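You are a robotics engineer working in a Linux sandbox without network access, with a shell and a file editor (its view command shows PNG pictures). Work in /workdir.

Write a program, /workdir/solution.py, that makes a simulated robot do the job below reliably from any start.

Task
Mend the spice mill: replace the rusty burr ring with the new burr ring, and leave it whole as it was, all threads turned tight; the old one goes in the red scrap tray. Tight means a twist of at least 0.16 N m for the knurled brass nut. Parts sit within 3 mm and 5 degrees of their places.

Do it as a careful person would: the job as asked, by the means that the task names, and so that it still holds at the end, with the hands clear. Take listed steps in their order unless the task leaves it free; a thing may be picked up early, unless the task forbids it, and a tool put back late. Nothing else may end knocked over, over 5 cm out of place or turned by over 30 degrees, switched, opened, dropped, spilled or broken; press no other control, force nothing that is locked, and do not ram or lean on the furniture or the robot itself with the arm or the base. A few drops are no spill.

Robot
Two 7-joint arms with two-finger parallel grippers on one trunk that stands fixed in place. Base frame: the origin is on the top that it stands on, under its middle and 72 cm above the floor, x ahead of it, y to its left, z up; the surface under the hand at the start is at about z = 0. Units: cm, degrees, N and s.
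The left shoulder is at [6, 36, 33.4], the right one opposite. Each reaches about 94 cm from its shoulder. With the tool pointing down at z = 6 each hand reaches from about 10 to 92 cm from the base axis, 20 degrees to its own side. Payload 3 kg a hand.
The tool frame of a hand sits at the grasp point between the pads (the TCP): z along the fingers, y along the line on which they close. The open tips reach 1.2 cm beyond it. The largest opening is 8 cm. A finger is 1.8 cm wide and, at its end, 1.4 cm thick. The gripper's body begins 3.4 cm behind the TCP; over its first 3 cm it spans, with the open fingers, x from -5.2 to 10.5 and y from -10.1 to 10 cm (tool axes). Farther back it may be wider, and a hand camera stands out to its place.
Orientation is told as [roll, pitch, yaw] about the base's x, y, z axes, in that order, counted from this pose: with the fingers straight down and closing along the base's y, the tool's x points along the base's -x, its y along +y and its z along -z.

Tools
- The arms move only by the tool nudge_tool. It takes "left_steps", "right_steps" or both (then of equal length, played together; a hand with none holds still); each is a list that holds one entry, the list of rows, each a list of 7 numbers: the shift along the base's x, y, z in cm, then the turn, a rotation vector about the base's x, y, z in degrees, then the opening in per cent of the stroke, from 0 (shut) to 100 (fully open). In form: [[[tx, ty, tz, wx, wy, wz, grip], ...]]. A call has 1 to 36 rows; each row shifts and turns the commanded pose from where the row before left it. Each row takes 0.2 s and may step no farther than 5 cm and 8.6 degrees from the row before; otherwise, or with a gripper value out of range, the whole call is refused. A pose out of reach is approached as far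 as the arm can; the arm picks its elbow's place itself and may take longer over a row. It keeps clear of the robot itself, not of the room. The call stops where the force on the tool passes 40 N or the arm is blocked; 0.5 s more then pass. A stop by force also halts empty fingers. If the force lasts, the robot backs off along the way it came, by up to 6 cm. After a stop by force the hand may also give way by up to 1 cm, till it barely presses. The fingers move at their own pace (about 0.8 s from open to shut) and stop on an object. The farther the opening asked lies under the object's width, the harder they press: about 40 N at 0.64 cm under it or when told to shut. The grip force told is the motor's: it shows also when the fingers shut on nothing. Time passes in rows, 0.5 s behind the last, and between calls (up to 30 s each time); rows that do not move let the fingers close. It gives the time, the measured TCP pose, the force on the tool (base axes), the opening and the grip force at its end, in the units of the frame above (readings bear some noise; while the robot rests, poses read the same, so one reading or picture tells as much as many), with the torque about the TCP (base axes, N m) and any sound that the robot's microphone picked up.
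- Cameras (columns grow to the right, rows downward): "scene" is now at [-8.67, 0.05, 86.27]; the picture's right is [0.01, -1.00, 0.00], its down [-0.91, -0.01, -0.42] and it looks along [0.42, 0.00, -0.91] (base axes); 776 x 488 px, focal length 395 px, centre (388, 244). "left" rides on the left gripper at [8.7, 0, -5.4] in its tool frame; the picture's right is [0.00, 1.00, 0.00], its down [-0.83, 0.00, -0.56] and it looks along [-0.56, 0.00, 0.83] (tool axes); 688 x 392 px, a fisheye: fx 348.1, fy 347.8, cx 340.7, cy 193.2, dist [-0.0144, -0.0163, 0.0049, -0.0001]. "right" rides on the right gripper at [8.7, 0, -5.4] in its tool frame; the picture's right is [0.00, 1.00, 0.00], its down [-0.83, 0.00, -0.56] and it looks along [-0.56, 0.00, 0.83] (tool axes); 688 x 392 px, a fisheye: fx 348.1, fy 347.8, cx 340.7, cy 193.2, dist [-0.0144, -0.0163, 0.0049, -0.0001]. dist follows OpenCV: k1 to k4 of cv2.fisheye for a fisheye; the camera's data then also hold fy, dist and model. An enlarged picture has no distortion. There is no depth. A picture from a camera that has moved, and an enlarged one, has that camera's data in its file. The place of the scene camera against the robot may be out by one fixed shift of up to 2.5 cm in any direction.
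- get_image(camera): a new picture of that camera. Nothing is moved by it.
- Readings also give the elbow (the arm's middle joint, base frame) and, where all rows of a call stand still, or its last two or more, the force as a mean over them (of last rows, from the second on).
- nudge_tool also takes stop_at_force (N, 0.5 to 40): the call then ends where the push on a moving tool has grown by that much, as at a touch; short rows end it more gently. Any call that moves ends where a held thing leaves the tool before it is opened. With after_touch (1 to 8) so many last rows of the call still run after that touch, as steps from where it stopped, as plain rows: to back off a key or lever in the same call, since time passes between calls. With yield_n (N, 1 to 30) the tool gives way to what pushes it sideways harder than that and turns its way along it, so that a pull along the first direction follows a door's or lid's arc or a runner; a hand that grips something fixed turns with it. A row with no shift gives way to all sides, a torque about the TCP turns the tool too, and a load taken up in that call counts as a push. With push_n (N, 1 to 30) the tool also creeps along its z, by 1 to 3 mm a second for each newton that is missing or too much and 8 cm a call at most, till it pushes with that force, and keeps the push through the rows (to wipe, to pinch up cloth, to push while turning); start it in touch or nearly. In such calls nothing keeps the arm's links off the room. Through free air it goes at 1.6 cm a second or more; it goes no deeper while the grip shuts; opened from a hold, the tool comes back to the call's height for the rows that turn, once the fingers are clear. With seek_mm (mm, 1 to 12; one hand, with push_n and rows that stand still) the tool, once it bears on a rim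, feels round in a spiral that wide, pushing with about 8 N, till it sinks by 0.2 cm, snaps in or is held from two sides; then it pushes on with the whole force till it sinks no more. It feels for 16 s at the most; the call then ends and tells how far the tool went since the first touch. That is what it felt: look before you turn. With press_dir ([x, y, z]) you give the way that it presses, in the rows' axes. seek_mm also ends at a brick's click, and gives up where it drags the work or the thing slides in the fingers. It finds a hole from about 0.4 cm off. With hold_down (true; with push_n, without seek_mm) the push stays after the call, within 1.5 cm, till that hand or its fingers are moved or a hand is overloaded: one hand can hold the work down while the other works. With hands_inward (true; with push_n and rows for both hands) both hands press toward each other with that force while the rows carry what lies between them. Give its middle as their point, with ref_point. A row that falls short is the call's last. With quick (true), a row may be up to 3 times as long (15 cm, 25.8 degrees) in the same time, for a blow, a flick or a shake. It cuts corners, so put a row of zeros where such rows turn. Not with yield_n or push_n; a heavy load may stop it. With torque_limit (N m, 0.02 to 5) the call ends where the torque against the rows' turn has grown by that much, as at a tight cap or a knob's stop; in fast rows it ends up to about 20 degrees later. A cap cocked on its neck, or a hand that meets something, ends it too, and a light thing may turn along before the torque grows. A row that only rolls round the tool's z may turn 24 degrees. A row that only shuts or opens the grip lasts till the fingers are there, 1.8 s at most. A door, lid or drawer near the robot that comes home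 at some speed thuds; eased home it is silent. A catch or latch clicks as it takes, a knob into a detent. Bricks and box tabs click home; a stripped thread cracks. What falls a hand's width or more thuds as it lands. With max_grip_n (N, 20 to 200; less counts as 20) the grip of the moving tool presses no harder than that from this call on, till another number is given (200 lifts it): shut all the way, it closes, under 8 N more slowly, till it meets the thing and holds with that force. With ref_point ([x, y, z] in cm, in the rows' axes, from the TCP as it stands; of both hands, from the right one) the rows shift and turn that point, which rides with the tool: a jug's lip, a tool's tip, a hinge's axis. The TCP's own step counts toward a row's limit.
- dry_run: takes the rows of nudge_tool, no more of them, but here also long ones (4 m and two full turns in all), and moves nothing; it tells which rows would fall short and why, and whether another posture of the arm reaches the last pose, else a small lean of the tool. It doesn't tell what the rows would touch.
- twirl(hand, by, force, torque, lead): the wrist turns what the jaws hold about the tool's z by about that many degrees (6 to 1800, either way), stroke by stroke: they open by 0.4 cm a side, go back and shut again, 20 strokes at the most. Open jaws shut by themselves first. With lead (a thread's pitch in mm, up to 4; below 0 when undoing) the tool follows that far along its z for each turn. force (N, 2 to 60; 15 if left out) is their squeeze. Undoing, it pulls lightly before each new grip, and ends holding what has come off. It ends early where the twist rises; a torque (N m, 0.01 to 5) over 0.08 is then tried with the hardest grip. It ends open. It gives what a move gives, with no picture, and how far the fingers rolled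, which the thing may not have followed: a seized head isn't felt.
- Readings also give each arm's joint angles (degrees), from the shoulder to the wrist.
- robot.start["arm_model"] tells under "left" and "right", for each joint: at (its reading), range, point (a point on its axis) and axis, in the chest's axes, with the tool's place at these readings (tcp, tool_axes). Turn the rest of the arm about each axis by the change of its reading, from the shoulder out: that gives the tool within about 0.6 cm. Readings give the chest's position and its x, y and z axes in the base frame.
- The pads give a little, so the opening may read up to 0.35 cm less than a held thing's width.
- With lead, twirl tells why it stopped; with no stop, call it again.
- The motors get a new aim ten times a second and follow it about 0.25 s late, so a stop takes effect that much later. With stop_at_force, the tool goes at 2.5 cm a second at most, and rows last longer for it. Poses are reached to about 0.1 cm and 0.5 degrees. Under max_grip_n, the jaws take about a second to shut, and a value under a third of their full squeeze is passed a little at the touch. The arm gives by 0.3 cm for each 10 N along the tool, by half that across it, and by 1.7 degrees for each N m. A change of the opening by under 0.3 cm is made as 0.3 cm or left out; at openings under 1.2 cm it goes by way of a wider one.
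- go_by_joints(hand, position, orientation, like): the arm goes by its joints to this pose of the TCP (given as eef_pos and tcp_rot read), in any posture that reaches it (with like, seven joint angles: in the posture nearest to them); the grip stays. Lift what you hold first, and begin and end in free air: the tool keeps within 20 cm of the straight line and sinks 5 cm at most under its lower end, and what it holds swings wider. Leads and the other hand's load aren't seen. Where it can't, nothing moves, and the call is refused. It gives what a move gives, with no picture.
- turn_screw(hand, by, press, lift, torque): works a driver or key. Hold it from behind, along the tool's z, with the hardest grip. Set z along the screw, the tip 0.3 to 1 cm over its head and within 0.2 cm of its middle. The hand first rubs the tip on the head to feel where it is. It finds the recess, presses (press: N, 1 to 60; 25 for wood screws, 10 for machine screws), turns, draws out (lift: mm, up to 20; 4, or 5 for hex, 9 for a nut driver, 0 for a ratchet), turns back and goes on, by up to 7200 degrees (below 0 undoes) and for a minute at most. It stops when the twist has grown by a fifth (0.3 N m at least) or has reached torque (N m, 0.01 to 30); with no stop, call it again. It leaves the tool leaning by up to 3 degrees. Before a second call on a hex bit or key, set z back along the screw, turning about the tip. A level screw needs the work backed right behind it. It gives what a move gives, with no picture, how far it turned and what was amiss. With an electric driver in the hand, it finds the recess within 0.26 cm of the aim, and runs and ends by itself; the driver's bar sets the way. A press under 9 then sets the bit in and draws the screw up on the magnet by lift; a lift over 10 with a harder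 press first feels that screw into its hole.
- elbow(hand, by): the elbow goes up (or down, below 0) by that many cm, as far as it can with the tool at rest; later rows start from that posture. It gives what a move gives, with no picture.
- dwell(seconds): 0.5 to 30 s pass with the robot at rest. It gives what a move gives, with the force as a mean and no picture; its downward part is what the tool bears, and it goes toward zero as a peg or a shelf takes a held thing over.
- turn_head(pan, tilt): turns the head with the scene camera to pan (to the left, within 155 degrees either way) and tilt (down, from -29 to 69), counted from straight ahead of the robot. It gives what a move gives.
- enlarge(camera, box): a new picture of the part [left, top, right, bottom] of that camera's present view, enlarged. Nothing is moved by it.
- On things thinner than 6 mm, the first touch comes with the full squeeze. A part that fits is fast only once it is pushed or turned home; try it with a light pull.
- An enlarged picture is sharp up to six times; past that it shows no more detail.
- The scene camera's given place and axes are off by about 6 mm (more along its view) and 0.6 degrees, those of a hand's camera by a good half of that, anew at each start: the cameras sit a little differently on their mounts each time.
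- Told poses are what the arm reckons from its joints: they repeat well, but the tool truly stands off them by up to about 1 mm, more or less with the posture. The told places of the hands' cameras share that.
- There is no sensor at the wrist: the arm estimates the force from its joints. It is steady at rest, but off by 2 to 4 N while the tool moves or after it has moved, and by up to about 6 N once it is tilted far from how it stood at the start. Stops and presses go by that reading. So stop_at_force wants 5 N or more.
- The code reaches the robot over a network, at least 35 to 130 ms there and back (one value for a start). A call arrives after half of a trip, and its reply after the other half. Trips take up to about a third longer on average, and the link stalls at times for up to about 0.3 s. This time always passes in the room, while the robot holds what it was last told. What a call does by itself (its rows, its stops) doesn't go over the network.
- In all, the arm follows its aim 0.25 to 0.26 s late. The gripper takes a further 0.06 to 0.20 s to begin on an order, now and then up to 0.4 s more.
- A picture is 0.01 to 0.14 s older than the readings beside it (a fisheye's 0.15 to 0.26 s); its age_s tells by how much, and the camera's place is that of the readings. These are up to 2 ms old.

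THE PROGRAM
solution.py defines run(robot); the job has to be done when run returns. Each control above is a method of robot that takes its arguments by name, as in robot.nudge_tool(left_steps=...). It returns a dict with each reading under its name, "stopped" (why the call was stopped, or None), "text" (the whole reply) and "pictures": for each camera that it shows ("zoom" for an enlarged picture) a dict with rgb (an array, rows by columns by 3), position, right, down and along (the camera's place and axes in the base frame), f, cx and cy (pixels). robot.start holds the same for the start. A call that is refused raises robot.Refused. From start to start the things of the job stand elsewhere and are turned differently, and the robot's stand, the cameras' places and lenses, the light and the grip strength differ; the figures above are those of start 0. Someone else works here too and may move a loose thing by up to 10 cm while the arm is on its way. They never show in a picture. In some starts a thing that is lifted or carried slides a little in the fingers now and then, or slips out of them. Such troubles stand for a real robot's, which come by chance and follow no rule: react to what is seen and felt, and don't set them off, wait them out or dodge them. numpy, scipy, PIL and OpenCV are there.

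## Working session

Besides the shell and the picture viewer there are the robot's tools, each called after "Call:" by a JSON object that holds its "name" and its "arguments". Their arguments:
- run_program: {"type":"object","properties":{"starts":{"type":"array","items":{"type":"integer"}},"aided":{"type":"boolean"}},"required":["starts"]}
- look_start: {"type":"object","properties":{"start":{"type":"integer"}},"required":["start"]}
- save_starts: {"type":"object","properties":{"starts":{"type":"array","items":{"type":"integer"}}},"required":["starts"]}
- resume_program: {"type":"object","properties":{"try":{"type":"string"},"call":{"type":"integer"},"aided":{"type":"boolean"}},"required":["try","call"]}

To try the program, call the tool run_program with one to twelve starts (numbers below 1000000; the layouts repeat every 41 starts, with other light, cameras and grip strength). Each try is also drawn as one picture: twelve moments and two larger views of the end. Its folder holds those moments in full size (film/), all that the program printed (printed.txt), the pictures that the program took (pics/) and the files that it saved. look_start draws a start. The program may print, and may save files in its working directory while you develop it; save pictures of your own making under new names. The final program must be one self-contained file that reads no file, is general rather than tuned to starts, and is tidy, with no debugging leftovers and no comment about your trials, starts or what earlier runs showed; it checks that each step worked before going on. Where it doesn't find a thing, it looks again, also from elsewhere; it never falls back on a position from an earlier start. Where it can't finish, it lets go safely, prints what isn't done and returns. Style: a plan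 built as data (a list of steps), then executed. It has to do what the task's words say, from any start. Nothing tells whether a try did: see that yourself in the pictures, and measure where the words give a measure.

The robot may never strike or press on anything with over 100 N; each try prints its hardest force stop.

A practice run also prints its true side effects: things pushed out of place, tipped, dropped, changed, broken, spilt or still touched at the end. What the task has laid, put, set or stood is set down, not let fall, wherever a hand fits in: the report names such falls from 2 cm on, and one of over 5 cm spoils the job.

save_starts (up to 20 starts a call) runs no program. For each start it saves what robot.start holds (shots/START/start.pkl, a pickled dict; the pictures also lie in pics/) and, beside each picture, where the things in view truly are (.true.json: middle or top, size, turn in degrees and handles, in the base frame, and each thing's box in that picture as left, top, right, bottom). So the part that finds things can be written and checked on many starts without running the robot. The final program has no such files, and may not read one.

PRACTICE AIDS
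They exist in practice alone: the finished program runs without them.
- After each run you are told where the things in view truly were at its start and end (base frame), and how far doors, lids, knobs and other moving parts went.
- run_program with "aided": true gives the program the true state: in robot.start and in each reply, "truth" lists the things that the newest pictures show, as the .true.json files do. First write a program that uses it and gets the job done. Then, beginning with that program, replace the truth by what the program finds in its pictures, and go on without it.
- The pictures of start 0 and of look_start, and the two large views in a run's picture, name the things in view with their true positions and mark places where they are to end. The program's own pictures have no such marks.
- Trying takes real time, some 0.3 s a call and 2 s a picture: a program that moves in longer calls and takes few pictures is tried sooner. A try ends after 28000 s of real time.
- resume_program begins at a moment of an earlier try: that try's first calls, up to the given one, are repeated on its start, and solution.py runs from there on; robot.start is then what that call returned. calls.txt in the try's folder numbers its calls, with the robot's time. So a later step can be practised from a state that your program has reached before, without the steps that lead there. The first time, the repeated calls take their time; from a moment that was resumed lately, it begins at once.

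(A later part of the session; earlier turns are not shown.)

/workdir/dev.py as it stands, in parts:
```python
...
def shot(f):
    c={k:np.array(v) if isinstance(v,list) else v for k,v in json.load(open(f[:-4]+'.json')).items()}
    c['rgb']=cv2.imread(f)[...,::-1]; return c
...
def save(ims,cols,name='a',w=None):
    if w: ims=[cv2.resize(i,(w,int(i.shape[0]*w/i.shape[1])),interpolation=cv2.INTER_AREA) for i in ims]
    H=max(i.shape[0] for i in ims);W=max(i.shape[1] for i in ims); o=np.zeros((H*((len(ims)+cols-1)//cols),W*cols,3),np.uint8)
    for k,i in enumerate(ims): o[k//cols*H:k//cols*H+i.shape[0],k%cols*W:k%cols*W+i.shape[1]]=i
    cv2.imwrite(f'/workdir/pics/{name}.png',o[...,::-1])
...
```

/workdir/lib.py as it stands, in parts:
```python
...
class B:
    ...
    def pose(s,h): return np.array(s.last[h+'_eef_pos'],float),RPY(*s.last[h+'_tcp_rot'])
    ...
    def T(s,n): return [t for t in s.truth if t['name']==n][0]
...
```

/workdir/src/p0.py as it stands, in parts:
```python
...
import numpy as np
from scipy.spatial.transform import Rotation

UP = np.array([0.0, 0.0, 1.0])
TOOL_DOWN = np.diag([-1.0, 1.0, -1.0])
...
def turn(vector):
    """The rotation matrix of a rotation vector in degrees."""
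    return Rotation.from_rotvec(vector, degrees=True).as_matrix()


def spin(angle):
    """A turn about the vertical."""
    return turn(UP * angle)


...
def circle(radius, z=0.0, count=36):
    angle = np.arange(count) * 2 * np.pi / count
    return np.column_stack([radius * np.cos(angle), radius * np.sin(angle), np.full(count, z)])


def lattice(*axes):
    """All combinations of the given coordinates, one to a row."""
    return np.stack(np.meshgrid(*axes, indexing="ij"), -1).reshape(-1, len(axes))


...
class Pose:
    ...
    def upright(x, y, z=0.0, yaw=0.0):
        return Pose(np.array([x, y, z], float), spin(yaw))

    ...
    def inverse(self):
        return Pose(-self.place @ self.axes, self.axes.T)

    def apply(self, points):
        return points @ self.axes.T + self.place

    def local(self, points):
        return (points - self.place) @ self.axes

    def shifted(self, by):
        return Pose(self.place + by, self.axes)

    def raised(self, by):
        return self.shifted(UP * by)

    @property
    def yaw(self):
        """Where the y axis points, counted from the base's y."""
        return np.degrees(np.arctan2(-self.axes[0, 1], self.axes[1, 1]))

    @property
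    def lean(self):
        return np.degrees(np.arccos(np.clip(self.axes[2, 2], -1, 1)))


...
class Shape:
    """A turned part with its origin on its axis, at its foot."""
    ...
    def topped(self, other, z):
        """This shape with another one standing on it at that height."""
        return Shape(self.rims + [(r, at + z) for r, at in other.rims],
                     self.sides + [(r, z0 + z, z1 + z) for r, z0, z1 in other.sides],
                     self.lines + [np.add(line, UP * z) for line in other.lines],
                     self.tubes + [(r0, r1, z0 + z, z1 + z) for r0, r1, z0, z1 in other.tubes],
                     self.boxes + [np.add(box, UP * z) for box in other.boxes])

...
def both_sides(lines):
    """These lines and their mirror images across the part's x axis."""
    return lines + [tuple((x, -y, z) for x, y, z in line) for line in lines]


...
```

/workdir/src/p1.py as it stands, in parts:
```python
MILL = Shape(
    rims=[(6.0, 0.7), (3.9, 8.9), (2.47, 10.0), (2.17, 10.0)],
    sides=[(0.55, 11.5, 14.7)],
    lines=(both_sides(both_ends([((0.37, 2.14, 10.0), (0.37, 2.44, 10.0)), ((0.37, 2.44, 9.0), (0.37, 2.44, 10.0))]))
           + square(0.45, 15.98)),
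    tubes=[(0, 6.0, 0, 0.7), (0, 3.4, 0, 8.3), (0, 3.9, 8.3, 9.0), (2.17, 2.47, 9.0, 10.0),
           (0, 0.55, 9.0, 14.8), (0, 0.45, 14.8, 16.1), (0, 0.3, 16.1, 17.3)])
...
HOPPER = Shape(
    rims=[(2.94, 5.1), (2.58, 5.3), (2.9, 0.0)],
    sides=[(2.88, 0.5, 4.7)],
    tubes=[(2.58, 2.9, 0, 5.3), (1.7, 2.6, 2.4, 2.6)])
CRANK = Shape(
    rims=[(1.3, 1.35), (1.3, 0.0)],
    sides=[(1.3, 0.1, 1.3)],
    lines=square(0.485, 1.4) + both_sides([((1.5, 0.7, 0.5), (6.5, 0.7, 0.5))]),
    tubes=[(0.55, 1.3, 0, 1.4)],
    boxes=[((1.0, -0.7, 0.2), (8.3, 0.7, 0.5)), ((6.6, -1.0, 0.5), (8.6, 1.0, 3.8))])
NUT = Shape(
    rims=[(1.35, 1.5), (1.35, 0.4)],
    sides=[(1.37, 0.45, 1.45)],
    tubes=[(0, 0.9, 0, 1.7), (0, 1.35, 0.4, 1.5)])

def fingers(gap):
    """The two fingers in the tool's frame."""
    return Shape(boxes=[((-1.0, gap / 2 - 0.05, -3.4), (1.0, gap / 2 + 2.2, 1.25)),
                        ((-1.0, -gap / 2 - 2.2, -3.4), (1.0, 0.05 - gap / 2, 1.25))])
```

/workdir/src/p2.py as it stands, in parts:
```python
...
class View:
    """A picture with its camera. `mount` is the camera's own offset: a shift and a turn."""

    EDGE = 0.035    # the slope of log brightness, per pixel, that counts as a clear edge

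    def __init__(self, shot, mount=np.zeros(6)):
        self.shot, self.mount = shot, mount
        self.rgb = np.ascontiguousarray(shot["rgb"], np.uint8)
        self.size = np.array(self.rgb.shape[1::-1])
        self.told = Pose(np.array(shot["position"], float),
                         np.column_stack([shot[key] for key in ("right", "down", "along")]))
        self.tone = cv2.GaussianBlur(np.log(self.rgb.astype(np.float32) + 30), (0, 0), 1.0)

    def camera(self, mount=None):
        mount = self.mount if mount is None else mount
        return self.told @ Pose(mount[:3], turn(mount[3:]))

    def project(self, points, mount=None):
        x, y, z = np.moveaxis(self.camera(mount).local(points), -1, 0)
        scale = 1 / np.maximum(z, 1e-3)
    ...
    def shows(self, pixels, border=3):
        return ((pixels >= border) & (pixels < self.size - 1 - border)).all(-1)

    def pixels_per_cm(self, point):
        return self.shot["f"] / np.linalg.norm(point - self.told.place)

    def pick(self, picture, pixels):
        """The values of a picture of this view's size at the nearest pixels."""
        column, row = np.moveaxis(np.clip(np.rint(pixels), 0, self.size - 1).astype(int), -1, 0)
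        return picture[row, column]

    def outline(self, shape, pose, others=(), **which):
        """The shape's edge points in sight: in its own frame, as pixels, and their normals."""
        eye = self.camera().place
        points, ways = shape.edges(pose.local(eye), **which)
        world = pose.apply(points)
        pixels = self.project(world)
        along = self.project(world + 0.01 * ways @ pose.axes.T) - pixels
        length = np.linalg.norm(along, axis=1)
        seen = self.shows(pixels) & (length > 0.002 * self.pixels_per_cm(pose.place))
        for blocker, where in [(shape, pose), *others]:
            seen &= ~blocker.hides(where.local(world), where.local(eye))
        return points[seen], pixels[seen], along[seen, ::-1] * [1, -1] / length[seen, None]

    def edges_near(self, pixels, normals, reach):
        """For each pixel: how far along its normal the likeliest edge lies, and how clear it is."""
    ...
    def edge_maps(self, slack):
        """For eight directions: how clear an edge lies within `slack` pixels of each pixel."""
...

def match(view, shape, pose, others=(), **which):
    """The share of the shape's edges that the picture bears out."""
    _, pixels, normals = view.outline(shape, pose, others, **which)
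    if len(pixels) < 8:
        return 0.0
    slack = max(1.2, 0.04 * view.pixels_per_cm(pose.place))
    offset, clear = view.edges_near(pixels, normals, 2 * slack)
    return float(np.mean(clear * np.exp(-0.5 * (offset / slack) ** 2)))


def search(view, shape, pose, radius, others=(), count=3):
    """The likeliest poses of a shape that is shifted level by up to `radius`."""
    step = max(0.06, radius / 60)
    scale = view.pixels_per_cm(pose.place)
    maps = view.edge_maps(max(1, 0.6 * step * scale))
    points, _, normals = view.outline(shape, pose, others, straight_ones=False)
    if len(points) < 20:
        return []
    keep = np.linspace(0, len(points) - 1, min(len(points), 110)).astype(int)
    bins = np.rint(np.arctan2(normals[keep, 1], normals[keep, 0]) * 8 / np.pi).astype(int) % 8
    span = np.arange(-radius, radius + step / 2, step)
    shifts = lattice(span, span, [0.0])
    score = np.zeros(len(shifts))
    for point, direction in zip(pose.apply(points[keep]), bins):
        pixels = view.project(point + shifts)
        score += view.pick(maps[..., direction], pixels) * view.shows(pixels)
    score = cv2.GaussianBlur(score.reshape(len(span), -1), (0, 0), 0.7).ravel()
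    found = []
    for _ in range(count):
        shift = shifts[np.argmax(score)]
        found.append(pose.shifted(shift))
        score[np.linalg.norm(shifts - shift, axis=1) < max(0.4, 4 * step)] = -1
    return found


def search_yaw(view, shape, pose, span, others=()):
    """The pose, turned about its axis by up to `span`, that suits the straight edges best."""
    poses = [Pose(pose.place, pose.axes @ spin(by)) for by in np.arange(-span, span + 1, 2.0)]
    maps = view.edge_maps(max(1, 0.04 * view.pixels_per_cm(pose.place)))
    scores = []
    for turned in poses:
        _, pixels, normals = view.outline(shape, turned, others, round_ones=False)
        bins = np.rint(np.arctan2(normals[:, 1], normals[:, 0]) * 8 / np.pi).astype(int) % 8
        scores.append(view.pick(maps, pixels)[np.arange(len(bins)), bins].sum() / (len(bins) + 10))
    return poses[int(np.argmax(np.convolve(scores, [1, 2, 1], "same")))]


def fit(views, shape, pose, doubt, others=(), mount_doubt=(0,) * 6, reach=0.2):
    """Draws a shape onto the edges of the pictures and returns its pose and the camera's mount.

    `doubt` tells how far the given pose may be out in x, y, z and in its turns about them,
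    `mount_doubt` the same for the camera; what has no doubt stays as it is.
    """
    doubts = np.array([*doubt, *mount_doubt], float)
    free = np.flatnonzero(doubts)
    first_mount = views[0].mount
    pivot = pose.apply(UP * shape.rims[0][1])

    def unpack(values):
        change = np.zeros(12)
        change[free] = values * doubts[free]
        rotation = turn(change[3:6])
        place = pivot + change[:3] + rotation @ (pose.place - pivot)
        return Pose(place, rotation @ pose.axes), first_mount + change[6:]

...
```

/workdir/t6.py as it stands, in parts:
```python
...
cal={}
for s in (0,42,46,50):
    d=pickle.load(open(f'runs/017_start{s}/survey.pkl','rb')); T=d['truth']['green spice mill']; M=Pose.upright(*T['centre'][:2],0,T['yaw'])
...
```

View /workdir/pics/a.png

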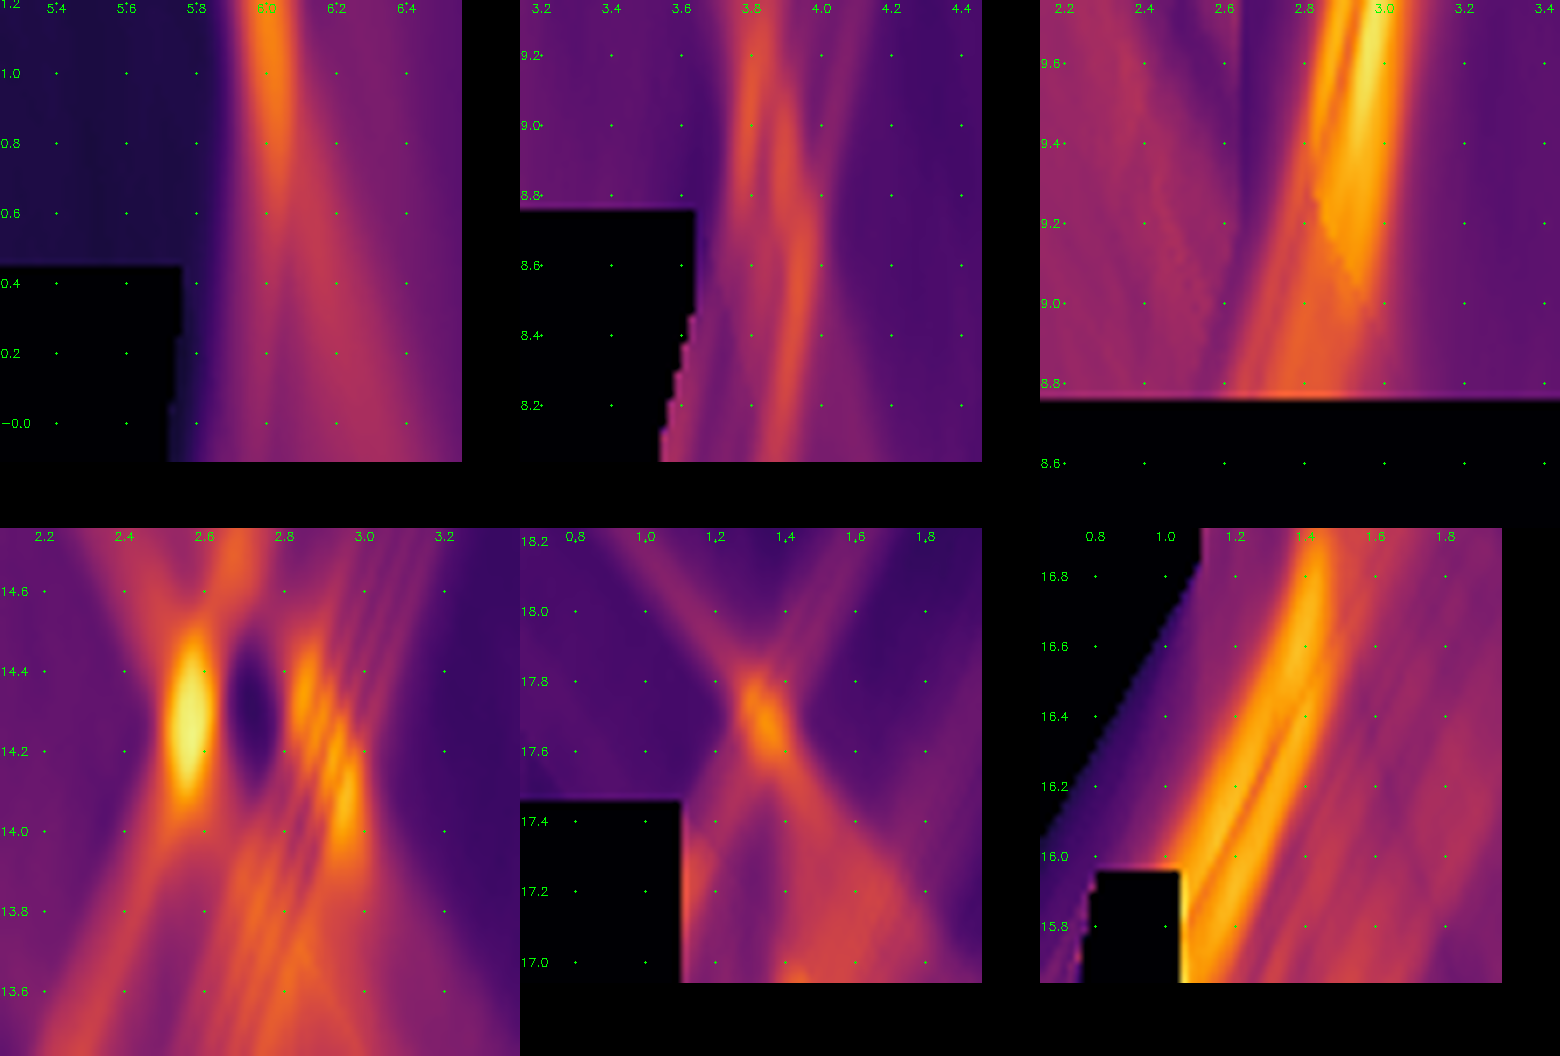

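```bash
cd /workdir && python - <<'EOF'
s=open('src/p1.py').read()
s=s.replace("rims=[(6.0, 0.7), (3.9, 8.9), (2.47, 10.0), (2.17, 10.0)]","rims=[(6.0, 1.1), (3.9, 8.9), (3.8, 9.0), (2.47, 10.0), (2.17, 10.0)]").replace("(0, 6.0, 0, 0.7)","(0, 6.0, 0, 1.1)")
s=s.replace("rims=[(2.94, 5.1), (2.58, 5.3), (2.9, 0.0)]","rims=[(2.565, 5.3), (2.85, 5.3), (2.95, 5.1)]").replace("(2.58, 2.9, 0, 5.3)","(2.565, 2.87, 0, 5.3)")
s=s.replace("rims=[(1.35, 1.5), (1.35, 0.4)]","rims=[(1.34, 1.5), (1.38, 0.4)]")
open('src/p1.py','w').write(s)
EOF
cat > t7.py <<'EOF'
exec(open('t6.py').read().split("def acc")[0].replace("(0,42,46,50)","(0,)"))
m=cal[0][2]; pickle.dump(m,open('m0.pkl','wb'))
def toolpose(c):
    N=Pose(np.array([8.7,0,-5.4]),np.column_stack([[0,1,0],[-.8257,0,-.5642],[-.5642,0,.8257]])); return View(c).told@N.inverse()
def plane(v,T,x,y0,half=2.2,n=500):
    a=np.linspace(-half,half,n); g=lattice(-a,a); P=np.c_[0*g[:,0]+x,g[:,1]+y0,g[:,0]-.5]; px=v.project(T.apply(P)).reshape(n,n,2).astype(np.float32)
    o=(255*(cv2.remap(v.rgb,px,None,cv2.INTER_CUBIC)/255.)**.6).astype(np.uint8)
    for y in np.arange(-2,2.1,.5):
        for z in np.arange(-2.5,1.6,.5):
            u=(int((y+half)/2/half*n),int((half-.5-z)/2/half*n)); cv2.circle(o,u,1,(255,0,0),-1); cv2.putText(o,'%.1f'%z,(0,u[1]),0,.4,(255,0,0))
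        cv2.putText(o,'%.1f'%y,(u[0]-10,12),0,.4,(255,0,0))
    return o
a=shot('runs/015_start0/pics/216_zoom.png'); b=shot('runs/015_start0/pics/204_zoom.png'); d=pickle.load(open('runs/017_start0/survey.pkl','rb')); c=d['pics']['right']
p,R=d['cal'][0][0]; print(Pose(p,R).inverse()@View(d['cal'][0][1]).told)
save([plane(View(a,m),toolpose(a),1.0,0),plane(View(c,m),toolpose(c),1.0,-4),plane(View(c,m),toolpose(c),1.0,4),c['rgb']],2,w=600)
EOF
python t7.py
```

```text
0 [-0.035  0.13   0.   ] 0.45 [ 0.11   0.139 -0.172 -0.009 -0.204 -0.226] [0.73, 0.7, 0.76, 0.74] 0.4
Pose(place=array([ 8.773,  0.114, -5.365]), axes=array([[ 0.001, -0.826, -0.563],
       [ 1.   ,  0.001,  0.001],
       [ 0.   , -0.563,  0.826]]))
```

View /workdir/pics/a.png

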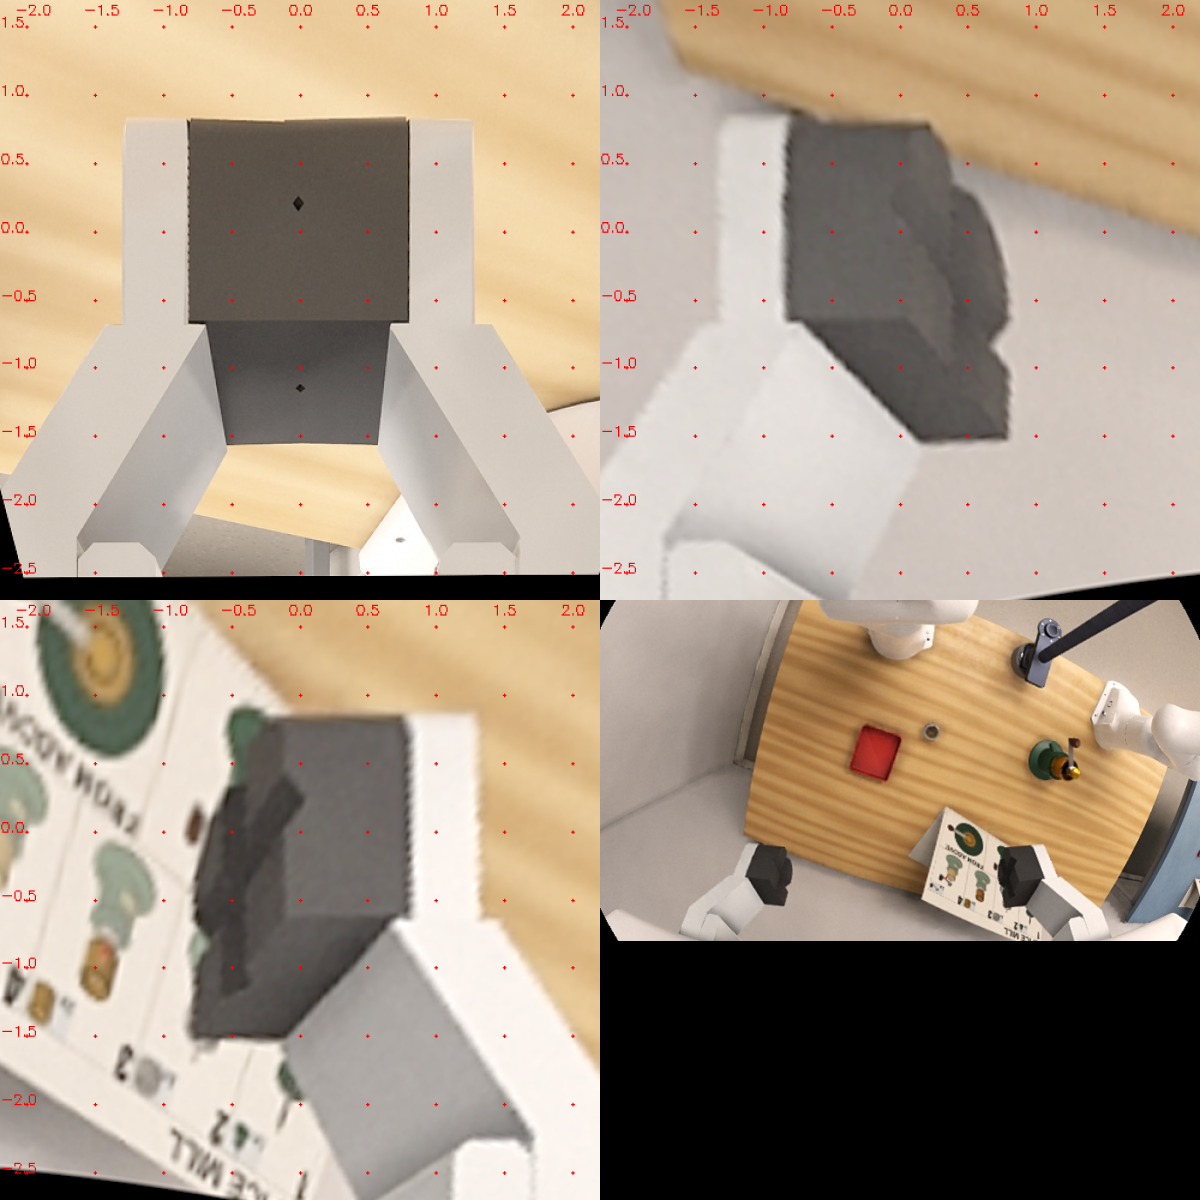

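```bash
cd /workdir && cat > t8.py <<'EOF'
exec(open('dev.py').read())
def RPY(r): return Rotation.from_euler('xyz',r,degrees=True).as_matrix()@TOOL_DOWN
N=Pose(np.array([8.7,0,-5.4]),np.column_stack([[0,1,0],[-.8257,0,-.5642],[-.5642,0,.8257]]))
def sh(T,c,tag):
    X=T.inverse()@View(c).told; print(tag,X.place,Rotation.from_matrix(N.axes.T@X.axes).as_rotvec(degrees=True),'base',T.axes@(X.place-N.place))
for s in (0,42,46):
    d=pickle.load(open(f'runs/017_start{s}/survey.pkl','rb'))
    for h in ('left','right'):
        sh(Pose(np.array(d['start'][h+'_eef_pos']),RPY(d['start'][h+'_tcp_rot'])),d['start']['pictures'][h],f'{s} start {h}')
        sh(Pose(np.array(d['last'][h+'_eef_pos']),RPY(d['last'][h+'_tcp_rot'])),d['pics'][h],f'{s} survey {h}')
    for (p,R),c in d['cal']: sh(Pose(p,R),c,'   cal')
EOF
python t8.py
```

```text
0 start left [ 8.64 -0.02 -5.44] [ 0.009  0.092 -0.012] base [ 0.06 -0.02  0.04]
0 survey left [ 8.646  0.    -5.458] [-0.008  0.084 -0.021] base [ 0.072 -0.01   0.034]
0 start right [ 8.81  0.12 -5.34] [-0.     0.059 -0.006] base [-0.11  0.12 -0.06]
0 survey right [ 8.698  0.17  -5.332] [ 0.134 -0.02  -0.058] base [-0.077  0.154 -0.063]
   cal [ 8.773  0.114 -5.365] [ 0.058  0.035 -0.051] base [-0.093  0.098 -0.035]
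   cal [ 8.55   0.124 -5.345] [ 0.119 -0.036 -0.122] base [-0.126  0.148 -0.055]
   cal [ 8.529 -0.087 -5.35 ] [ 0.244 -0.031 -0.086] base [-0.156  0.112 -0.05 ]
   cal [ 8.686 -0.158 -5.345] [0.196 0.071 0.026] base [-0.145  0.064 -0.055]
42 start left [ 8.66 -0.06 -5.43] [ 0.062  0.017 -0.108] base [ 0.04 -0.06  0.03]
42 survey left [ 8.675 -0.051 -5.437] [ 0.093 -0.07  -0.073] base [ 0.052 -0.036  0.025]
42 start right [ 8.58  0.15 -5.23] [ 0.033  0.026 -0.063] base [ 0.12  0.15 -0.17]
42 survey right [ 8.485  0.09  -5.287] [ 0.203 -0.026 -0.039] base [ 0.073  0.166 -0.185]
   cal [ 8.58   0.119 -5.24 ] [ 0.08  -0.    -0.137] base [ 0.094  0.14  -0.16 ]
   cal [ 8.463  0.011 -5.265] [ 0.218 -0.02  -0.095] base [-0.018  0.237 -0.135]
   cal [ 8.574 -0.128 -5.22 ] [ 0.187  0.072 -0.034] base [-0.106  0.144 -0.18 ]
   cal [ 8.719 -0.037 -5.25 ] [ 0.098  0.154 -0.018] base [-0.024  0.034 -0.15 ]
46 start left [ 8.69   0.081 -5.44 ] [ 0.088 -0.059  0.112] base [0.01  0.081 0.04 ]
46 survey left [ 8.685  0.093 -5.453] [ 0.097 -0.065  0.104] base [0.01  0.098 0.044]
46 start right [ 8.63 -0.21 -5.35] [ 0.079 -0.06   0.052] base [ 0.07 -0.21 -0.05]
46 survey right [ 8.727 -0.154 -5.309] [ 0.26  -0.101  0.121] base [ 0.068 -0.15  -0.074]
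   cal [ 8.704 -0.224 -5.324] [ 0.107 -0.049  0.068] base [ 0.047 -0.219 -0.075]
   cal [ 8.85   0.032 -5.329] [ 0.14  -0.116  0.078] base [-0.024 -0.151 -0.07 ]
   cal [ 8.704  0.19  -5.355] [ 0.162 -0.031  0.099] base [-0.018 -0.189 -0.045]
   cal [ 8.493  0.09  -5.36 ] [ 0.11  -0.076  0.09 ] base [-0.013 -0.225 -0.04 ]
```

```bash
cd /workdir && python - <<'EOF'
s=open('src/p2.py').read()
s=s.replace('''    """A picture with its camera. `mount` is the camera's own offset: a shift and a turn."""
''','''    """A picture with its camera, which sits at `mount` on the tool that carries it."""
''')
s=s.replace('''    def __init__(self, shot, mount=np.zeros(6)):
        self.shot, self.mount = shot, mount
''','''    def __init__(self, shot, tool=Pose(np.zeros(3)), mount=None):
        told = Pose(np.array(shot["position"], float),
                    np.column_stack([shot[key] for key in ("right", "down", "along")]))
        self.shot, self.tool, self.mount = shot, tool, mount or tool.inverse() @ told
''')
s=s.replace('''        self.told = Pose(np.array(shot["position"], float),
                         np.column_stack([shot[key] for key in ("right", "down", "along")]))
''','')
s=s.replace('''    def camera(self, mount=None):
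        mount = self.mount if mount is None else mount
        return self.told @ Pose(mount[:3], turn(mount[3:]))

    def project(self, points, mount=None):
        x, y, z = np.moveaxis(self.camera(mount).local(points), -1, 0)''','''    @property
    def eye(self):
        return self.tool.apply(self.mount.place)

    def project(self, points, mount=None):
        x, y, z = np.moveaxis((self.tool @ (mount or self.mount)).local(points), -1, 0)''')
s=s.replace("np.linalg.norm(point - self.told.place)","np.linalg.norm(point - self.eye)").replace("eye = self.camera().place","eye = self.eye")
a=s.index('def search(view'); b=s.index('def search_yaw')
s=s[:a]+'''def search(view, shape, pose, radius, others=(), rise=0.0, count=3):
    """The likeliest poses of a shape that is shifted level by up to `radius`, upright by `rise`."""
    step = max(0.08, radius / 60)
    maps = view.edge_maps(max(1, 0.6 * step * view.pixels_per_cm(pose.place)))
    points, _, normals = view.outline(shape, pose, others, straight_ones=not shape.rims)
    if len(points) < 20:
        return []
    keep = np.linspace(0, len(points) - 1, min(len(points), 120)).astype(int)
    span = np.arange(-radius, radius + step / 2, step)
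    shifts = lattice(span, span, np.arange(-rise, rise + step / 2, step))
    score = np.zeros(len(shifts))
    for point, direction in zip(pose.apply(points[keep]), direction_bins(normals[keep])):
        pixels = view.project(point + shifts)
        score += view.pick(maps[..., direction], pixels) * view.shows(pixels)
    score = gaussian_filter(score.reshape(len(span), len(span), -1), 0.7).ravel()
    found = []
    for _ in range(count):
        shift = shifts[np.argmax(score)]
        found.append(pose.shifted(shift))
        score[np.linalg.norm(shifts - shift, axis=1) < 4 * step] = -1
    return found


'''+s[b:]
s=s.replace('''        bins = np.rint(np.arctan2(normals[:, 1], normals[:, 0]) * 8 / np.pi).astype(int) % 8
''','''        bins = direction_bins(normals)
''')
s=s.replace('''def match(view''','''def direction_bins(normals):
    return np.rint(np.arctan2(normals[:, 1], normals[:, 0]) * 8 / np.pi).astype(int) % 8


def match(view''')
s=s.replace("pivot = pose.apply(UP * shape.rims[0][1])","pivot = pose.apply(UP * (shape.rims[0][1] if shape.rims else 0))")
s=s.replace("return Pose(place, rotation @ pose.axes), first_mount + change[6:]","return Pose(place, rotation @ pose.axes), first_mount @ Pose(change[6:9], turn(change[9:]))")
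s+='''def mount_from_fingers(view, gap):
    """Where a hand's camera sits, as told by the fingers in its picture."""
    shape, results = fingers(gap), []
    for seen in search(view, shape, view.tool, 1.2, rise=1.2):
        seen, _ = fit([view], shape, seen, (0.3, 0.3, 0.3, 0, 0, 0), reach=0.12)
        results.append((match(view, shape, seen), seen))
    quality, seen = max(results, key=lambda result: result[0])
    return seen.inverse() @ view.tool @ view.mount if quality > 0.4 else view.mount


'''
open('src/p2.py','w').write(s)
s=open('src/p0.py').read()
s=s.replace("from scipy.spatial","from scipy.ndimage import gaussian_filter\nfrom scipy.spatial")
open('src/p0.py','w').write(s)
s=open('src/p1.py').read()
s=s[:s.index('def fingers')]+'''def fingers(gap):
    """The two fingers in the tool's frame."""
    y = gap / 2
    return Shape(
        lines=both_sides([((1, y + 0.805, -0.65), (1, y + 0.805, 0.81)), ((1, y + 1.28, -0.65), (1, y + 1.28, 0.81)),
                          ((1, y, 0.81), (1, y + 0.8, 0.81)), ((-1, y, -0.58), (-1, y + 0.68, -0.58)),
                          ((1, y + 0.68, -0.65), (-1, y + 0.68, -0.58)), ((1, y + 1.4, -0.68), (1, y + 2.15, -1.9))]),
        boxes=[((-1, y - 0.03, -0.58), (1, y + 1.28, 0.85)), ((-1, -y - 1.28, -0.58), (1, 0.03 - y, 0.85))])


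'''
open('src/p1.py','w').write(s)
open('dev.py','a').write('''
def RPY(r): return Rotation.from_euler('xyz',r,degrees=True).as_matrix()@TOOL_DOWN
NOM=Pose(np.array([8.7,0,-5.4]),np.column_stack([[0,1,0],[-.8257,0,-.5642],[-.5642,0,.8257]]))
def dm(m,n=NOM): d=n.inverse()@m; return np.r_[d.place,Rotation.from_matrix(d.axes).as_rotvec(degrees=True)]
def toolof(r,h): return Pose(np.array(r[h+'_eef_pos']),RPY(r[h+'_tcp_rot']))
''')
EOF
cat > t9.py <<'EOF'
exec(open('dev.py').read())
W=MILL.topped(HOPPER,9).topped(CRANK,14.8).topped(NUT,16.2); cal={}
for f in sorted(glob.glob('runs/017_*/survey.pkl')):
    d=pickle.load(open(f,'rb')); s=int(f.split('start')[1].split('/')[0]); out=[]
    for h in ('left','right'):
        v=View(d['pics'][h],toolof(d['last'],h)); m=mount_from_fingers(v,8.); v.mount=m; out+=[dm(m)[:3],round(match(v,fingers(8),v.tool),2)]
    print(s,*out)
    if 'cal' not in d: continue
    T=d['truth']['green spice mill']; M=Pose.upright(*T['centre'][:2],0,T['yaw'])
    for mode in ('tcp','cam'):
        V=[View(c,Pose(p,R) if mode=='tcp' else View(c).mount@NOM.inverse(),m) for (p,R),c in d['cal']]
        P,m2=fit(V,W,M,(1,1,0,.3,.3,3),mount_doubt=(.2,.2,.2,.4,.4,.4),reach=.3); P,m2=fit(V,W,P,(1,1,0,.3,.3,3),mount_doubt=(.2,.2,.2,.4,.4,.4),reach=.1)
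        print('    ',mode,P.apply(UP*17)[:2]-M.place[:2],'tilt',np.degrees(P.axes[:2,2]),round(P.yaw-M.yaw,2),dm(m2),[round(match(v,W,P),2) for v in V],'fing',(fit([View(d['pics'][h],toolof(d['last'],h),m2)],fingers(8),Pose(v.tool.place,v.tool.axes),(.3,.3,.3,0,0,0))[0].place-v.tool.place)@v.tool.axes)
        if mode=='tcp': cal[s]=m2
pickle.dump({s:(m.place,m.axes) for s,m in cal.items()},open('mounts.pkl','wb'))
EOF
python t9.py
```

```text
0 [ 0.248 -0.046 -0.059] 0.72 [ 0.102  0.198 -0.106] 0.75
     tcp [0.057 0.015] tilt [ 0.01  -0.029] 0.37 [ 0.117  0.148 -0.098  0.154 -0.213 -0.272] [0.75, 0.73, 0.76, 0.74] fing [ 0.034 -0.005  0.024]
     cam [-0.043  0.124] tilt [-0.077 -0.063] 2.27 [ 0.118  0.15  -0.168  0.013 -0.226 -0.243] [0.68, 0.74, 0.78, 0.72] fing [ 0.059 -0.008 -0.053]
42 [-0.073  0.032  0.239] 0.76 [-0.143  0.199 -0.651] 0.62
     tcp [-0.019  0.008] tilt [-0.009 -0.048] -0.23 [-0.194  0.185 -0.669  0.362  0.203  0.12 ] [0.72, 0.68, 0.73, 0.7] fing [ 0.041 -0.012  0.02 ]
     cam [0.006 0.122] tilt [-0.07   0.024] 1.62 [-0.195  0.178 -0.875  0.199  0.14   0.188] [0.68, 0.71, 0.77, 0.71] fing [ 0.143 -0.031 -0.17 ]
43 [ 0.154 -0.358  0.417] 0.66 [ 0.153 -0.012  0.241] 0.75
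46 [0.22  0.223 0.47 ] 0.68 [0.13  0.471 0.841] 0.59
     tcp [0.014 0.015] tilt [-0.02  -0.024] 0.16 [ 0.061  0.386  0.86  -0.162  0.317  0.527] [0.68, 0.73, 0.73, 0.73] fing [ 0.014 -0.024 -0.005]
     cam [ 0.021 -0.19 ] tilt [-0.028 -0.013] -1.94 [ 0.055  0.396  0.802 -0.26   0.419  0.431] [0.72, 0.67, 0.7, 0.73] fing [ 0.032 -0.004 -0.07 ]
49 [ 0.05  -0.071 -0.617] 0.7 [0.255 0.083 0.139] 0.76
50 [ 0.005 -0.104  0.136] 0.73 [-0.166 -0.053  0.41 ] 0.63
     tcp [ 0.071 -0.051] tilt [-0.007 -0.036] -0.71 [-0.156 -0.057  0.383  0.555 -0.151 -0.117] [0.71, 0.72, 0.74, 0.72] fing [ 0.043 -0.004  0.005]
     cam [-0.111  0.032] tilt [ 0.061 -0.04 ] 1.2 [-0.128 -0.067  0.319  0.409 -0.294  0.117] [0.68, 0.68, 0.73, 0.72] fing [ 0.076 -0.023 -0.05 ]
51 [0.021 0.163 0.23 ] 0.67 [ 0.042 -0.044  0.46 ] 0.74
55 [-0.209 -0.221  0.169] 0.73 [-0.014  0.388  0.206] 0.72
59 [0.104 0.139 0.014] 0.66 [ 0.074 -0.037  0.208] 0.76
60 [ 0.208  0.164 -0.293] 0.73 [-0.289 -0.11   0.235] 0.75
63 [-0.234  0.245  0.5  ] 0.71 [-0.112  0.184  0.212] 0.75
66 [0.065 0.182 0.519] 0.66 [-0.063 -0.063  0.108] 0.79
```

```bash
cd /workdir && cat >> dev.py <<'EOF'
M0=NOM@Pose(np.array([.118,.15,-.168]),turn([.013,-.226,-.243]))
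def old(name):
    c=shot(glob.glob('/workdir/runs/%s_start0/pics/%s*.png'%tuple(name.split('/')))[0]); return View(c,View(c).mount@NOM.inverse(),M0)
def planeview(v,P,o,e1,e2,half,n=520,st=.5,gain=.6):
    a=np.linspace(-half,half,n); g=lattice(-a,a); o,e1,e2=map(np.array,(o,e1,e2)); px=v.project(P.apply(o+g[:,1:]*e1+g[:,:1]*e2)).reshape(n,n,2).astype(np.float32)
    im=(255*(cv2.remap(v.rgb,px,None,cv2.INTER_CUBIC)/255.)**gain).astype(np.uint8); c1,c2=o@e1,o@e2
    for x in np.arange(np.ceil((c1-half)/st)*st,c1+half,st):
        for y in np.arange(np.ceil((c2-half)/st)*st,c2+half,st):
            u=(int((x-c1+half)/2/half*n),int((half-y+c2)/2/half*n)); cv2.circle(im,u,1,(255,0,255),-1); cv2.putText(im,'%.1f'%y,(0,u[1]),0,.4,(0,0,255))
        cv2.putText(im,'%.1f'%x,(u[0]-10,12),0,.4,(0,0,255))
    return im
def locate(v,shape,P,rad=1,others=(),yaw=0):
    R=[fit([v],shape,p,(.3,.3,0,0,0,0),others)[0] for p in search(v,shape,P,rad,others)]; P=max(R,key=lambda p:match(v,shape,p,others))
    if yaw: P=fit([v],shape,search_yaw(v,shape,P,yaw,others),(.3,.3,0,0,0,3),others)[0]
    return P
EOF
cat > t10.py <<'EOF'
exec(open('dev.py').read())
X,Y,Z=np.eye(3); ims=[]
v=old('015/211'); P=locate(v,CRANK,Pose.upright(38.1,-4,0,-153),yaw=6); print(P.place,P.yaw); ims+=[planeview(v,P,(0,0,1.4),X,Y,1.6,st=.2),planeview(v,P,(2.5,0,.5),X,Y,2)]
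v=old('010/102'); S=MILL.topped(RING,9); P=locate(v,S,Pose.upright(24,16,0,-153)); print(P.place,P.yaw); ims+=[planeview(v,P,(4,0,5),X,Y,2.5)]
v=old('011/124'); P=locate(v,MILL,Pose.upright(24,16,0,-153)); print(P.place,P.yaw); ims+=[planeview(v,P,(0,0,10),X,Y,2.8)]
v=old('015/139'); P=locate(v,RING,Pose.upright(38,-16,0,-121),yaw=10); print(P.place,P.yaw); ims+=[planeview(v,P,(0,2,.9),X,Y,.8,st=.1),planeview(v,P,(0,0,2.25),X,Y,2.4,st=.3)]
d=pickle.load(open('runs/017_start0/survey.pkl','rb')); m=Pose(*pickle.load(open('mounts.pkl','rb'))[0]); P=Pose.upright(24.057,16.015,0,-153.7)
for i in (1,3):
    (p,R),c=d['cal'][i]; v=View(c,Pose(p,R),m); ims+=[planeview(v,P,(4.5,0,15.3),X,Y,4.2)]
(p,R),c=d['cal'][1]; ims+=[planeview(View(c,Pose(p,R),m),P,(4,0,5),X,Y,2.5)]
save(ims,3)
EOF
python t10.py
```

```text
[38.042 -3.8    0.   ] -153.65392227060067
[24.077 16.188  0.   ] -153.0
[23.893 16.101  0.   ] -153.0
[ 38.01  -15.888  -0.   ] -120.7822334259196
```

View /workdir/pics/a.png

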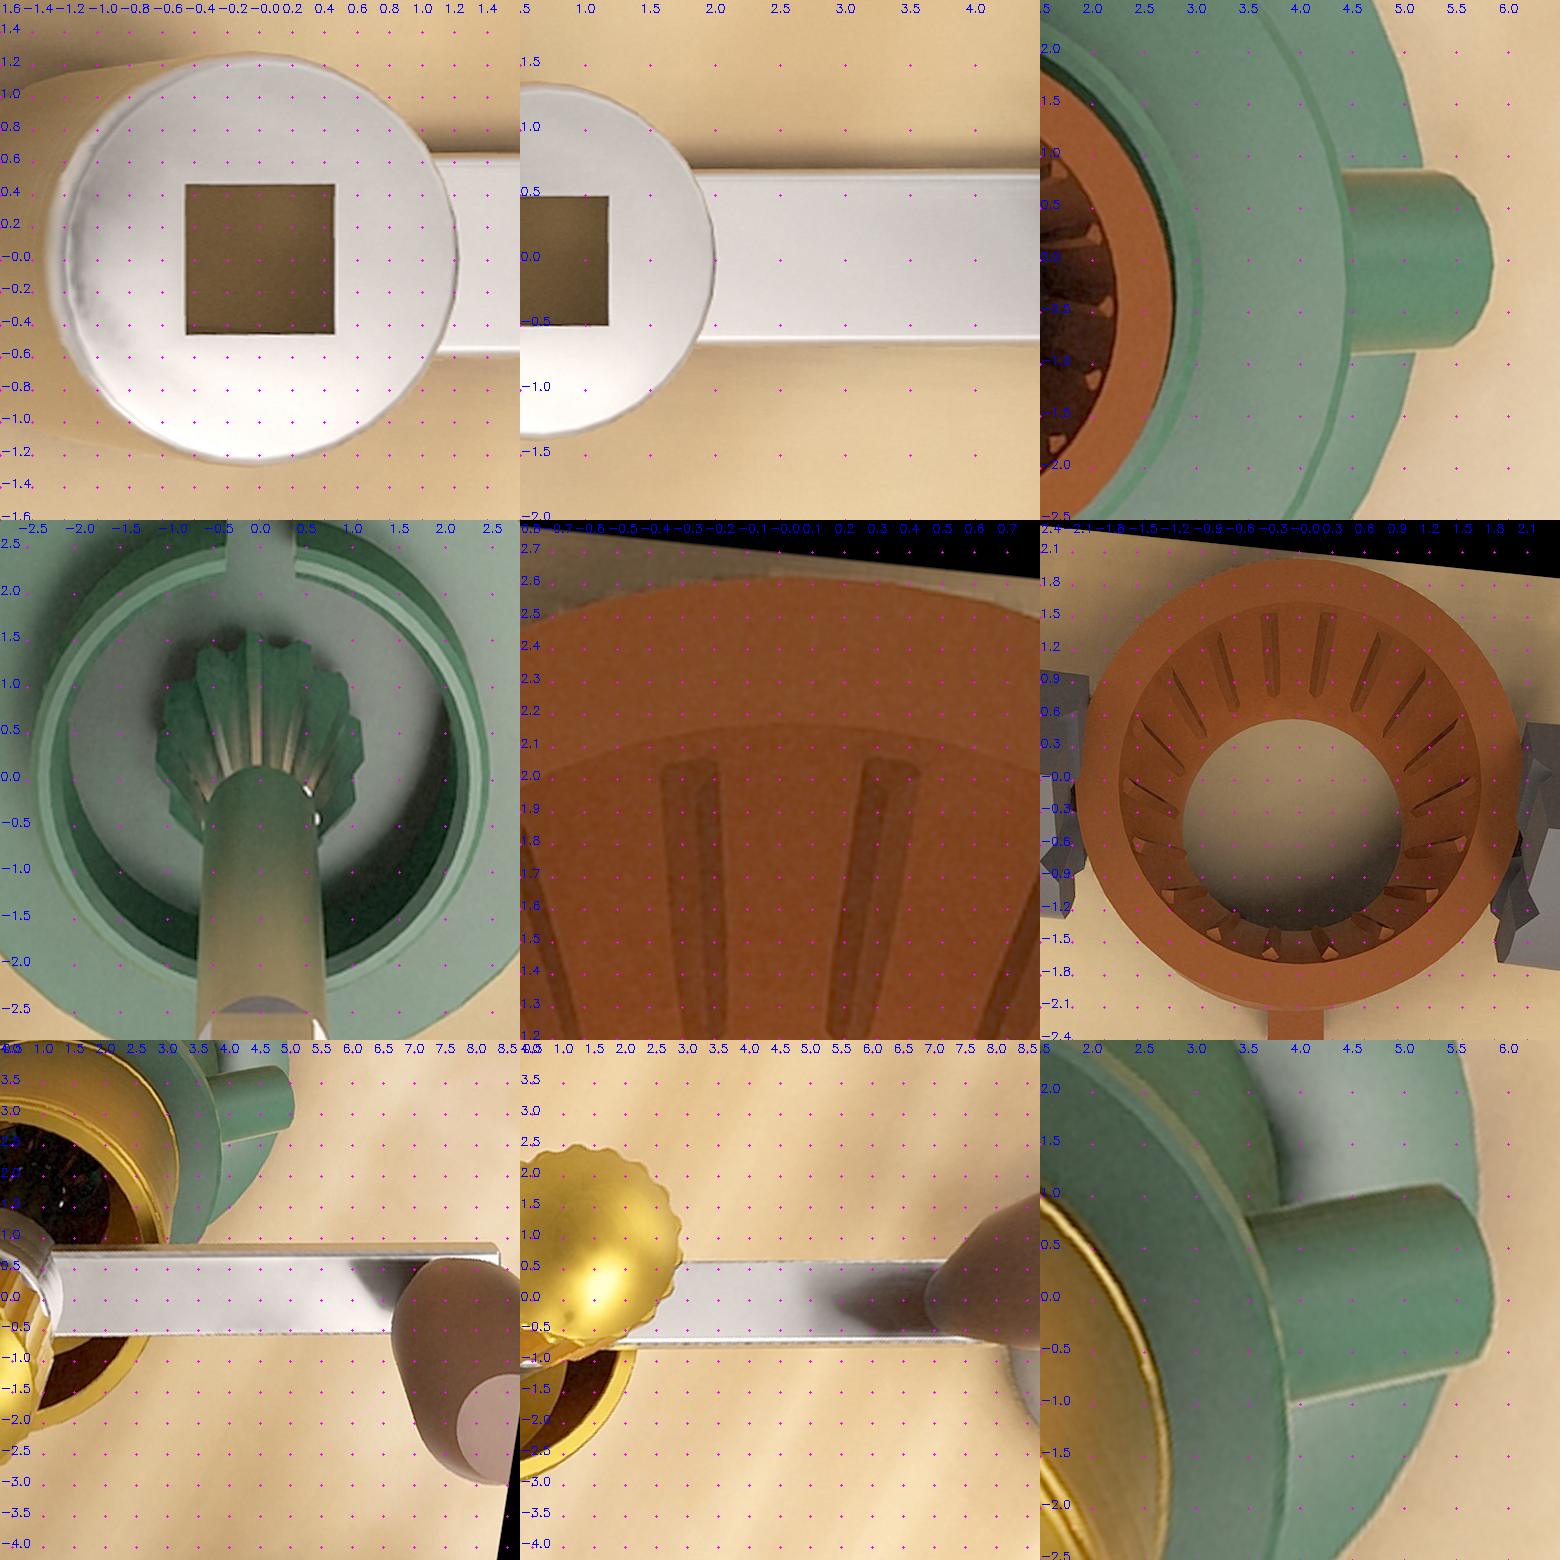

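```bash
cd /workdir && cat > t11.py <<'EOF'
exec(open('dev.py').read())
from scipy.optimize import minimize
W=MILL.topped(HOPPER,9).topped(CRANK,14.8).topped(NUT,16.2); ms=pickle.load(open('mounts.pkl','rb')); D=[]
for s in ms:
    d=pickle.load(open(f'runs/017_start{s}/survey.pkl','rb')); T=d['truth']['green spice mill']; M=Pose.upright(*T['centre'][:2],0,T['yaw'])
    V=[View(c,Pose(p,R),Pose(*ms[s])) for (p,R),c in d['cal']]; P,_=fit(V,W,M,(1,1,0,0,0,0),reach=.15); D.append((V,P))
def sc(lines,yaws):
    S=Shape(lines=both_sides(lines),tubes=W.tubes,boxes=W.boxes if lines[0][0][2]<10 else W.boxes[1:]); t=0
    for (V,P),y in zip(D,yaws):
        for v in V:
            Q=Pose(P.place,P.axes@spin(y)); _,px,n=v.outline(S,Q,round_ones=False)
            if len(px): o,c=v.edges_near(px,n,6); t+=(c*np.exp(-.5*(o/1.5)**2)).sum()
    return -t
f=lambda x:sc([((1.5,x[0],x[1]),(6.5,x[0],x[1])),((1.5,x[0],x[2]),(6.5,x[0],x[2]))],x[3:])
x0=np.array([.64,15.2,14.9,0,0,0,0]); r=minimize(f,x0,method='Nelder-Mead',options=dict(initial_simplex=np.vstack([x0,x0+np.diag([.03,.08,.08,.4,.4,.4,.4])]),maxfev=400)); print(r.x,r.fun,f(x0)); yaws=r.x[3:]
f=lambda x:sc([((3.7,x[0],x[1]),(5.3,x[0],x[2]))],yaws)
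x0=np.array([.89,5.3,4.5]); r=minimize(f,x0,method='Nelder-Mead',options=dict(initial_simplex=np.vstack([x0,x0+np.diag([.05,.3,.3])]),maxfev=200)); print(r.x,r.fun,f(x0))
for i,(rr,zz) in enumerate(W.rims):
    def f(x):
        S=Shape(rims=[tuple(x)],tubes=W.tubes,boxes=W.boxes); t=0
        for V,P in D:
            for v in V:
                pts,_,_=v.outline(Shape(rims=[(rr,zz)],tubes=W.tubes,boxes=W.boxes),P,straight_ones=False)
                if len(pts)<3: continue
                q=pts*[x[0]/rr,x[0]/rr,0]+UP*x[1]; px=v.project(P.apply(q)); tn=v.project(P.apply(q+.01*np.cross(UP,q)))-px; n=tn[:,::-1]*[1,-1]/np.linalg.norm(tn,axis=1)[:,None]
                o,c=v.edges_near(px,n,4); t+=(c*np.exp(-.5*(o/1.2)**2)).sum()
        return -t
    x0=np.array([rr,zz]); r=minimize(f,x0,method='Nelder-Mead',options=dict(initial_simplex=np.vstack([x0,x0+np.diag([.02,.06])]),maxfev=50)); print((rr,zz),r.x,round(r.fun),round(f(x0)))
EOF
python t11.py
```

```text
[ 0.623 15.218 15.201  0.779  0.465 -1.019  0.167] -988.985042885804 -662.8586884166601
[0.913 5.479 4.276] -134.6192974286654 -110.40166528676725
(6.0, 1.1) [6.008 1.122] -996 -977
(3.9, 8.9) [3.889 8.878] -458 -439
(3.8, 9.0) [3.807 9.105] -496 -474
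(2.47, 10.0) [ 2.47 10.  ] 0 0
(2.17, 10.0) [ 2.055 10.371] -46 -39
(2.565, 14.3) [ 2.561 14.268] -678 -655
(2.85, 14.3) [ 2.847 14.326] -657 -632
(2.95, 14.1) [ 2.947 14.077] -711 -702
(1.3, 16.150000000000002) [ 1.303 16.163] -299 -297
(1.3, 14.8) [ 1.298 14.809] -299 -296
(1.34, 17.7) [ 1.335 17.669] -507 -480
(1.38, 16.599999999999998) [ 1.398 16.62 ] -304 -288
```

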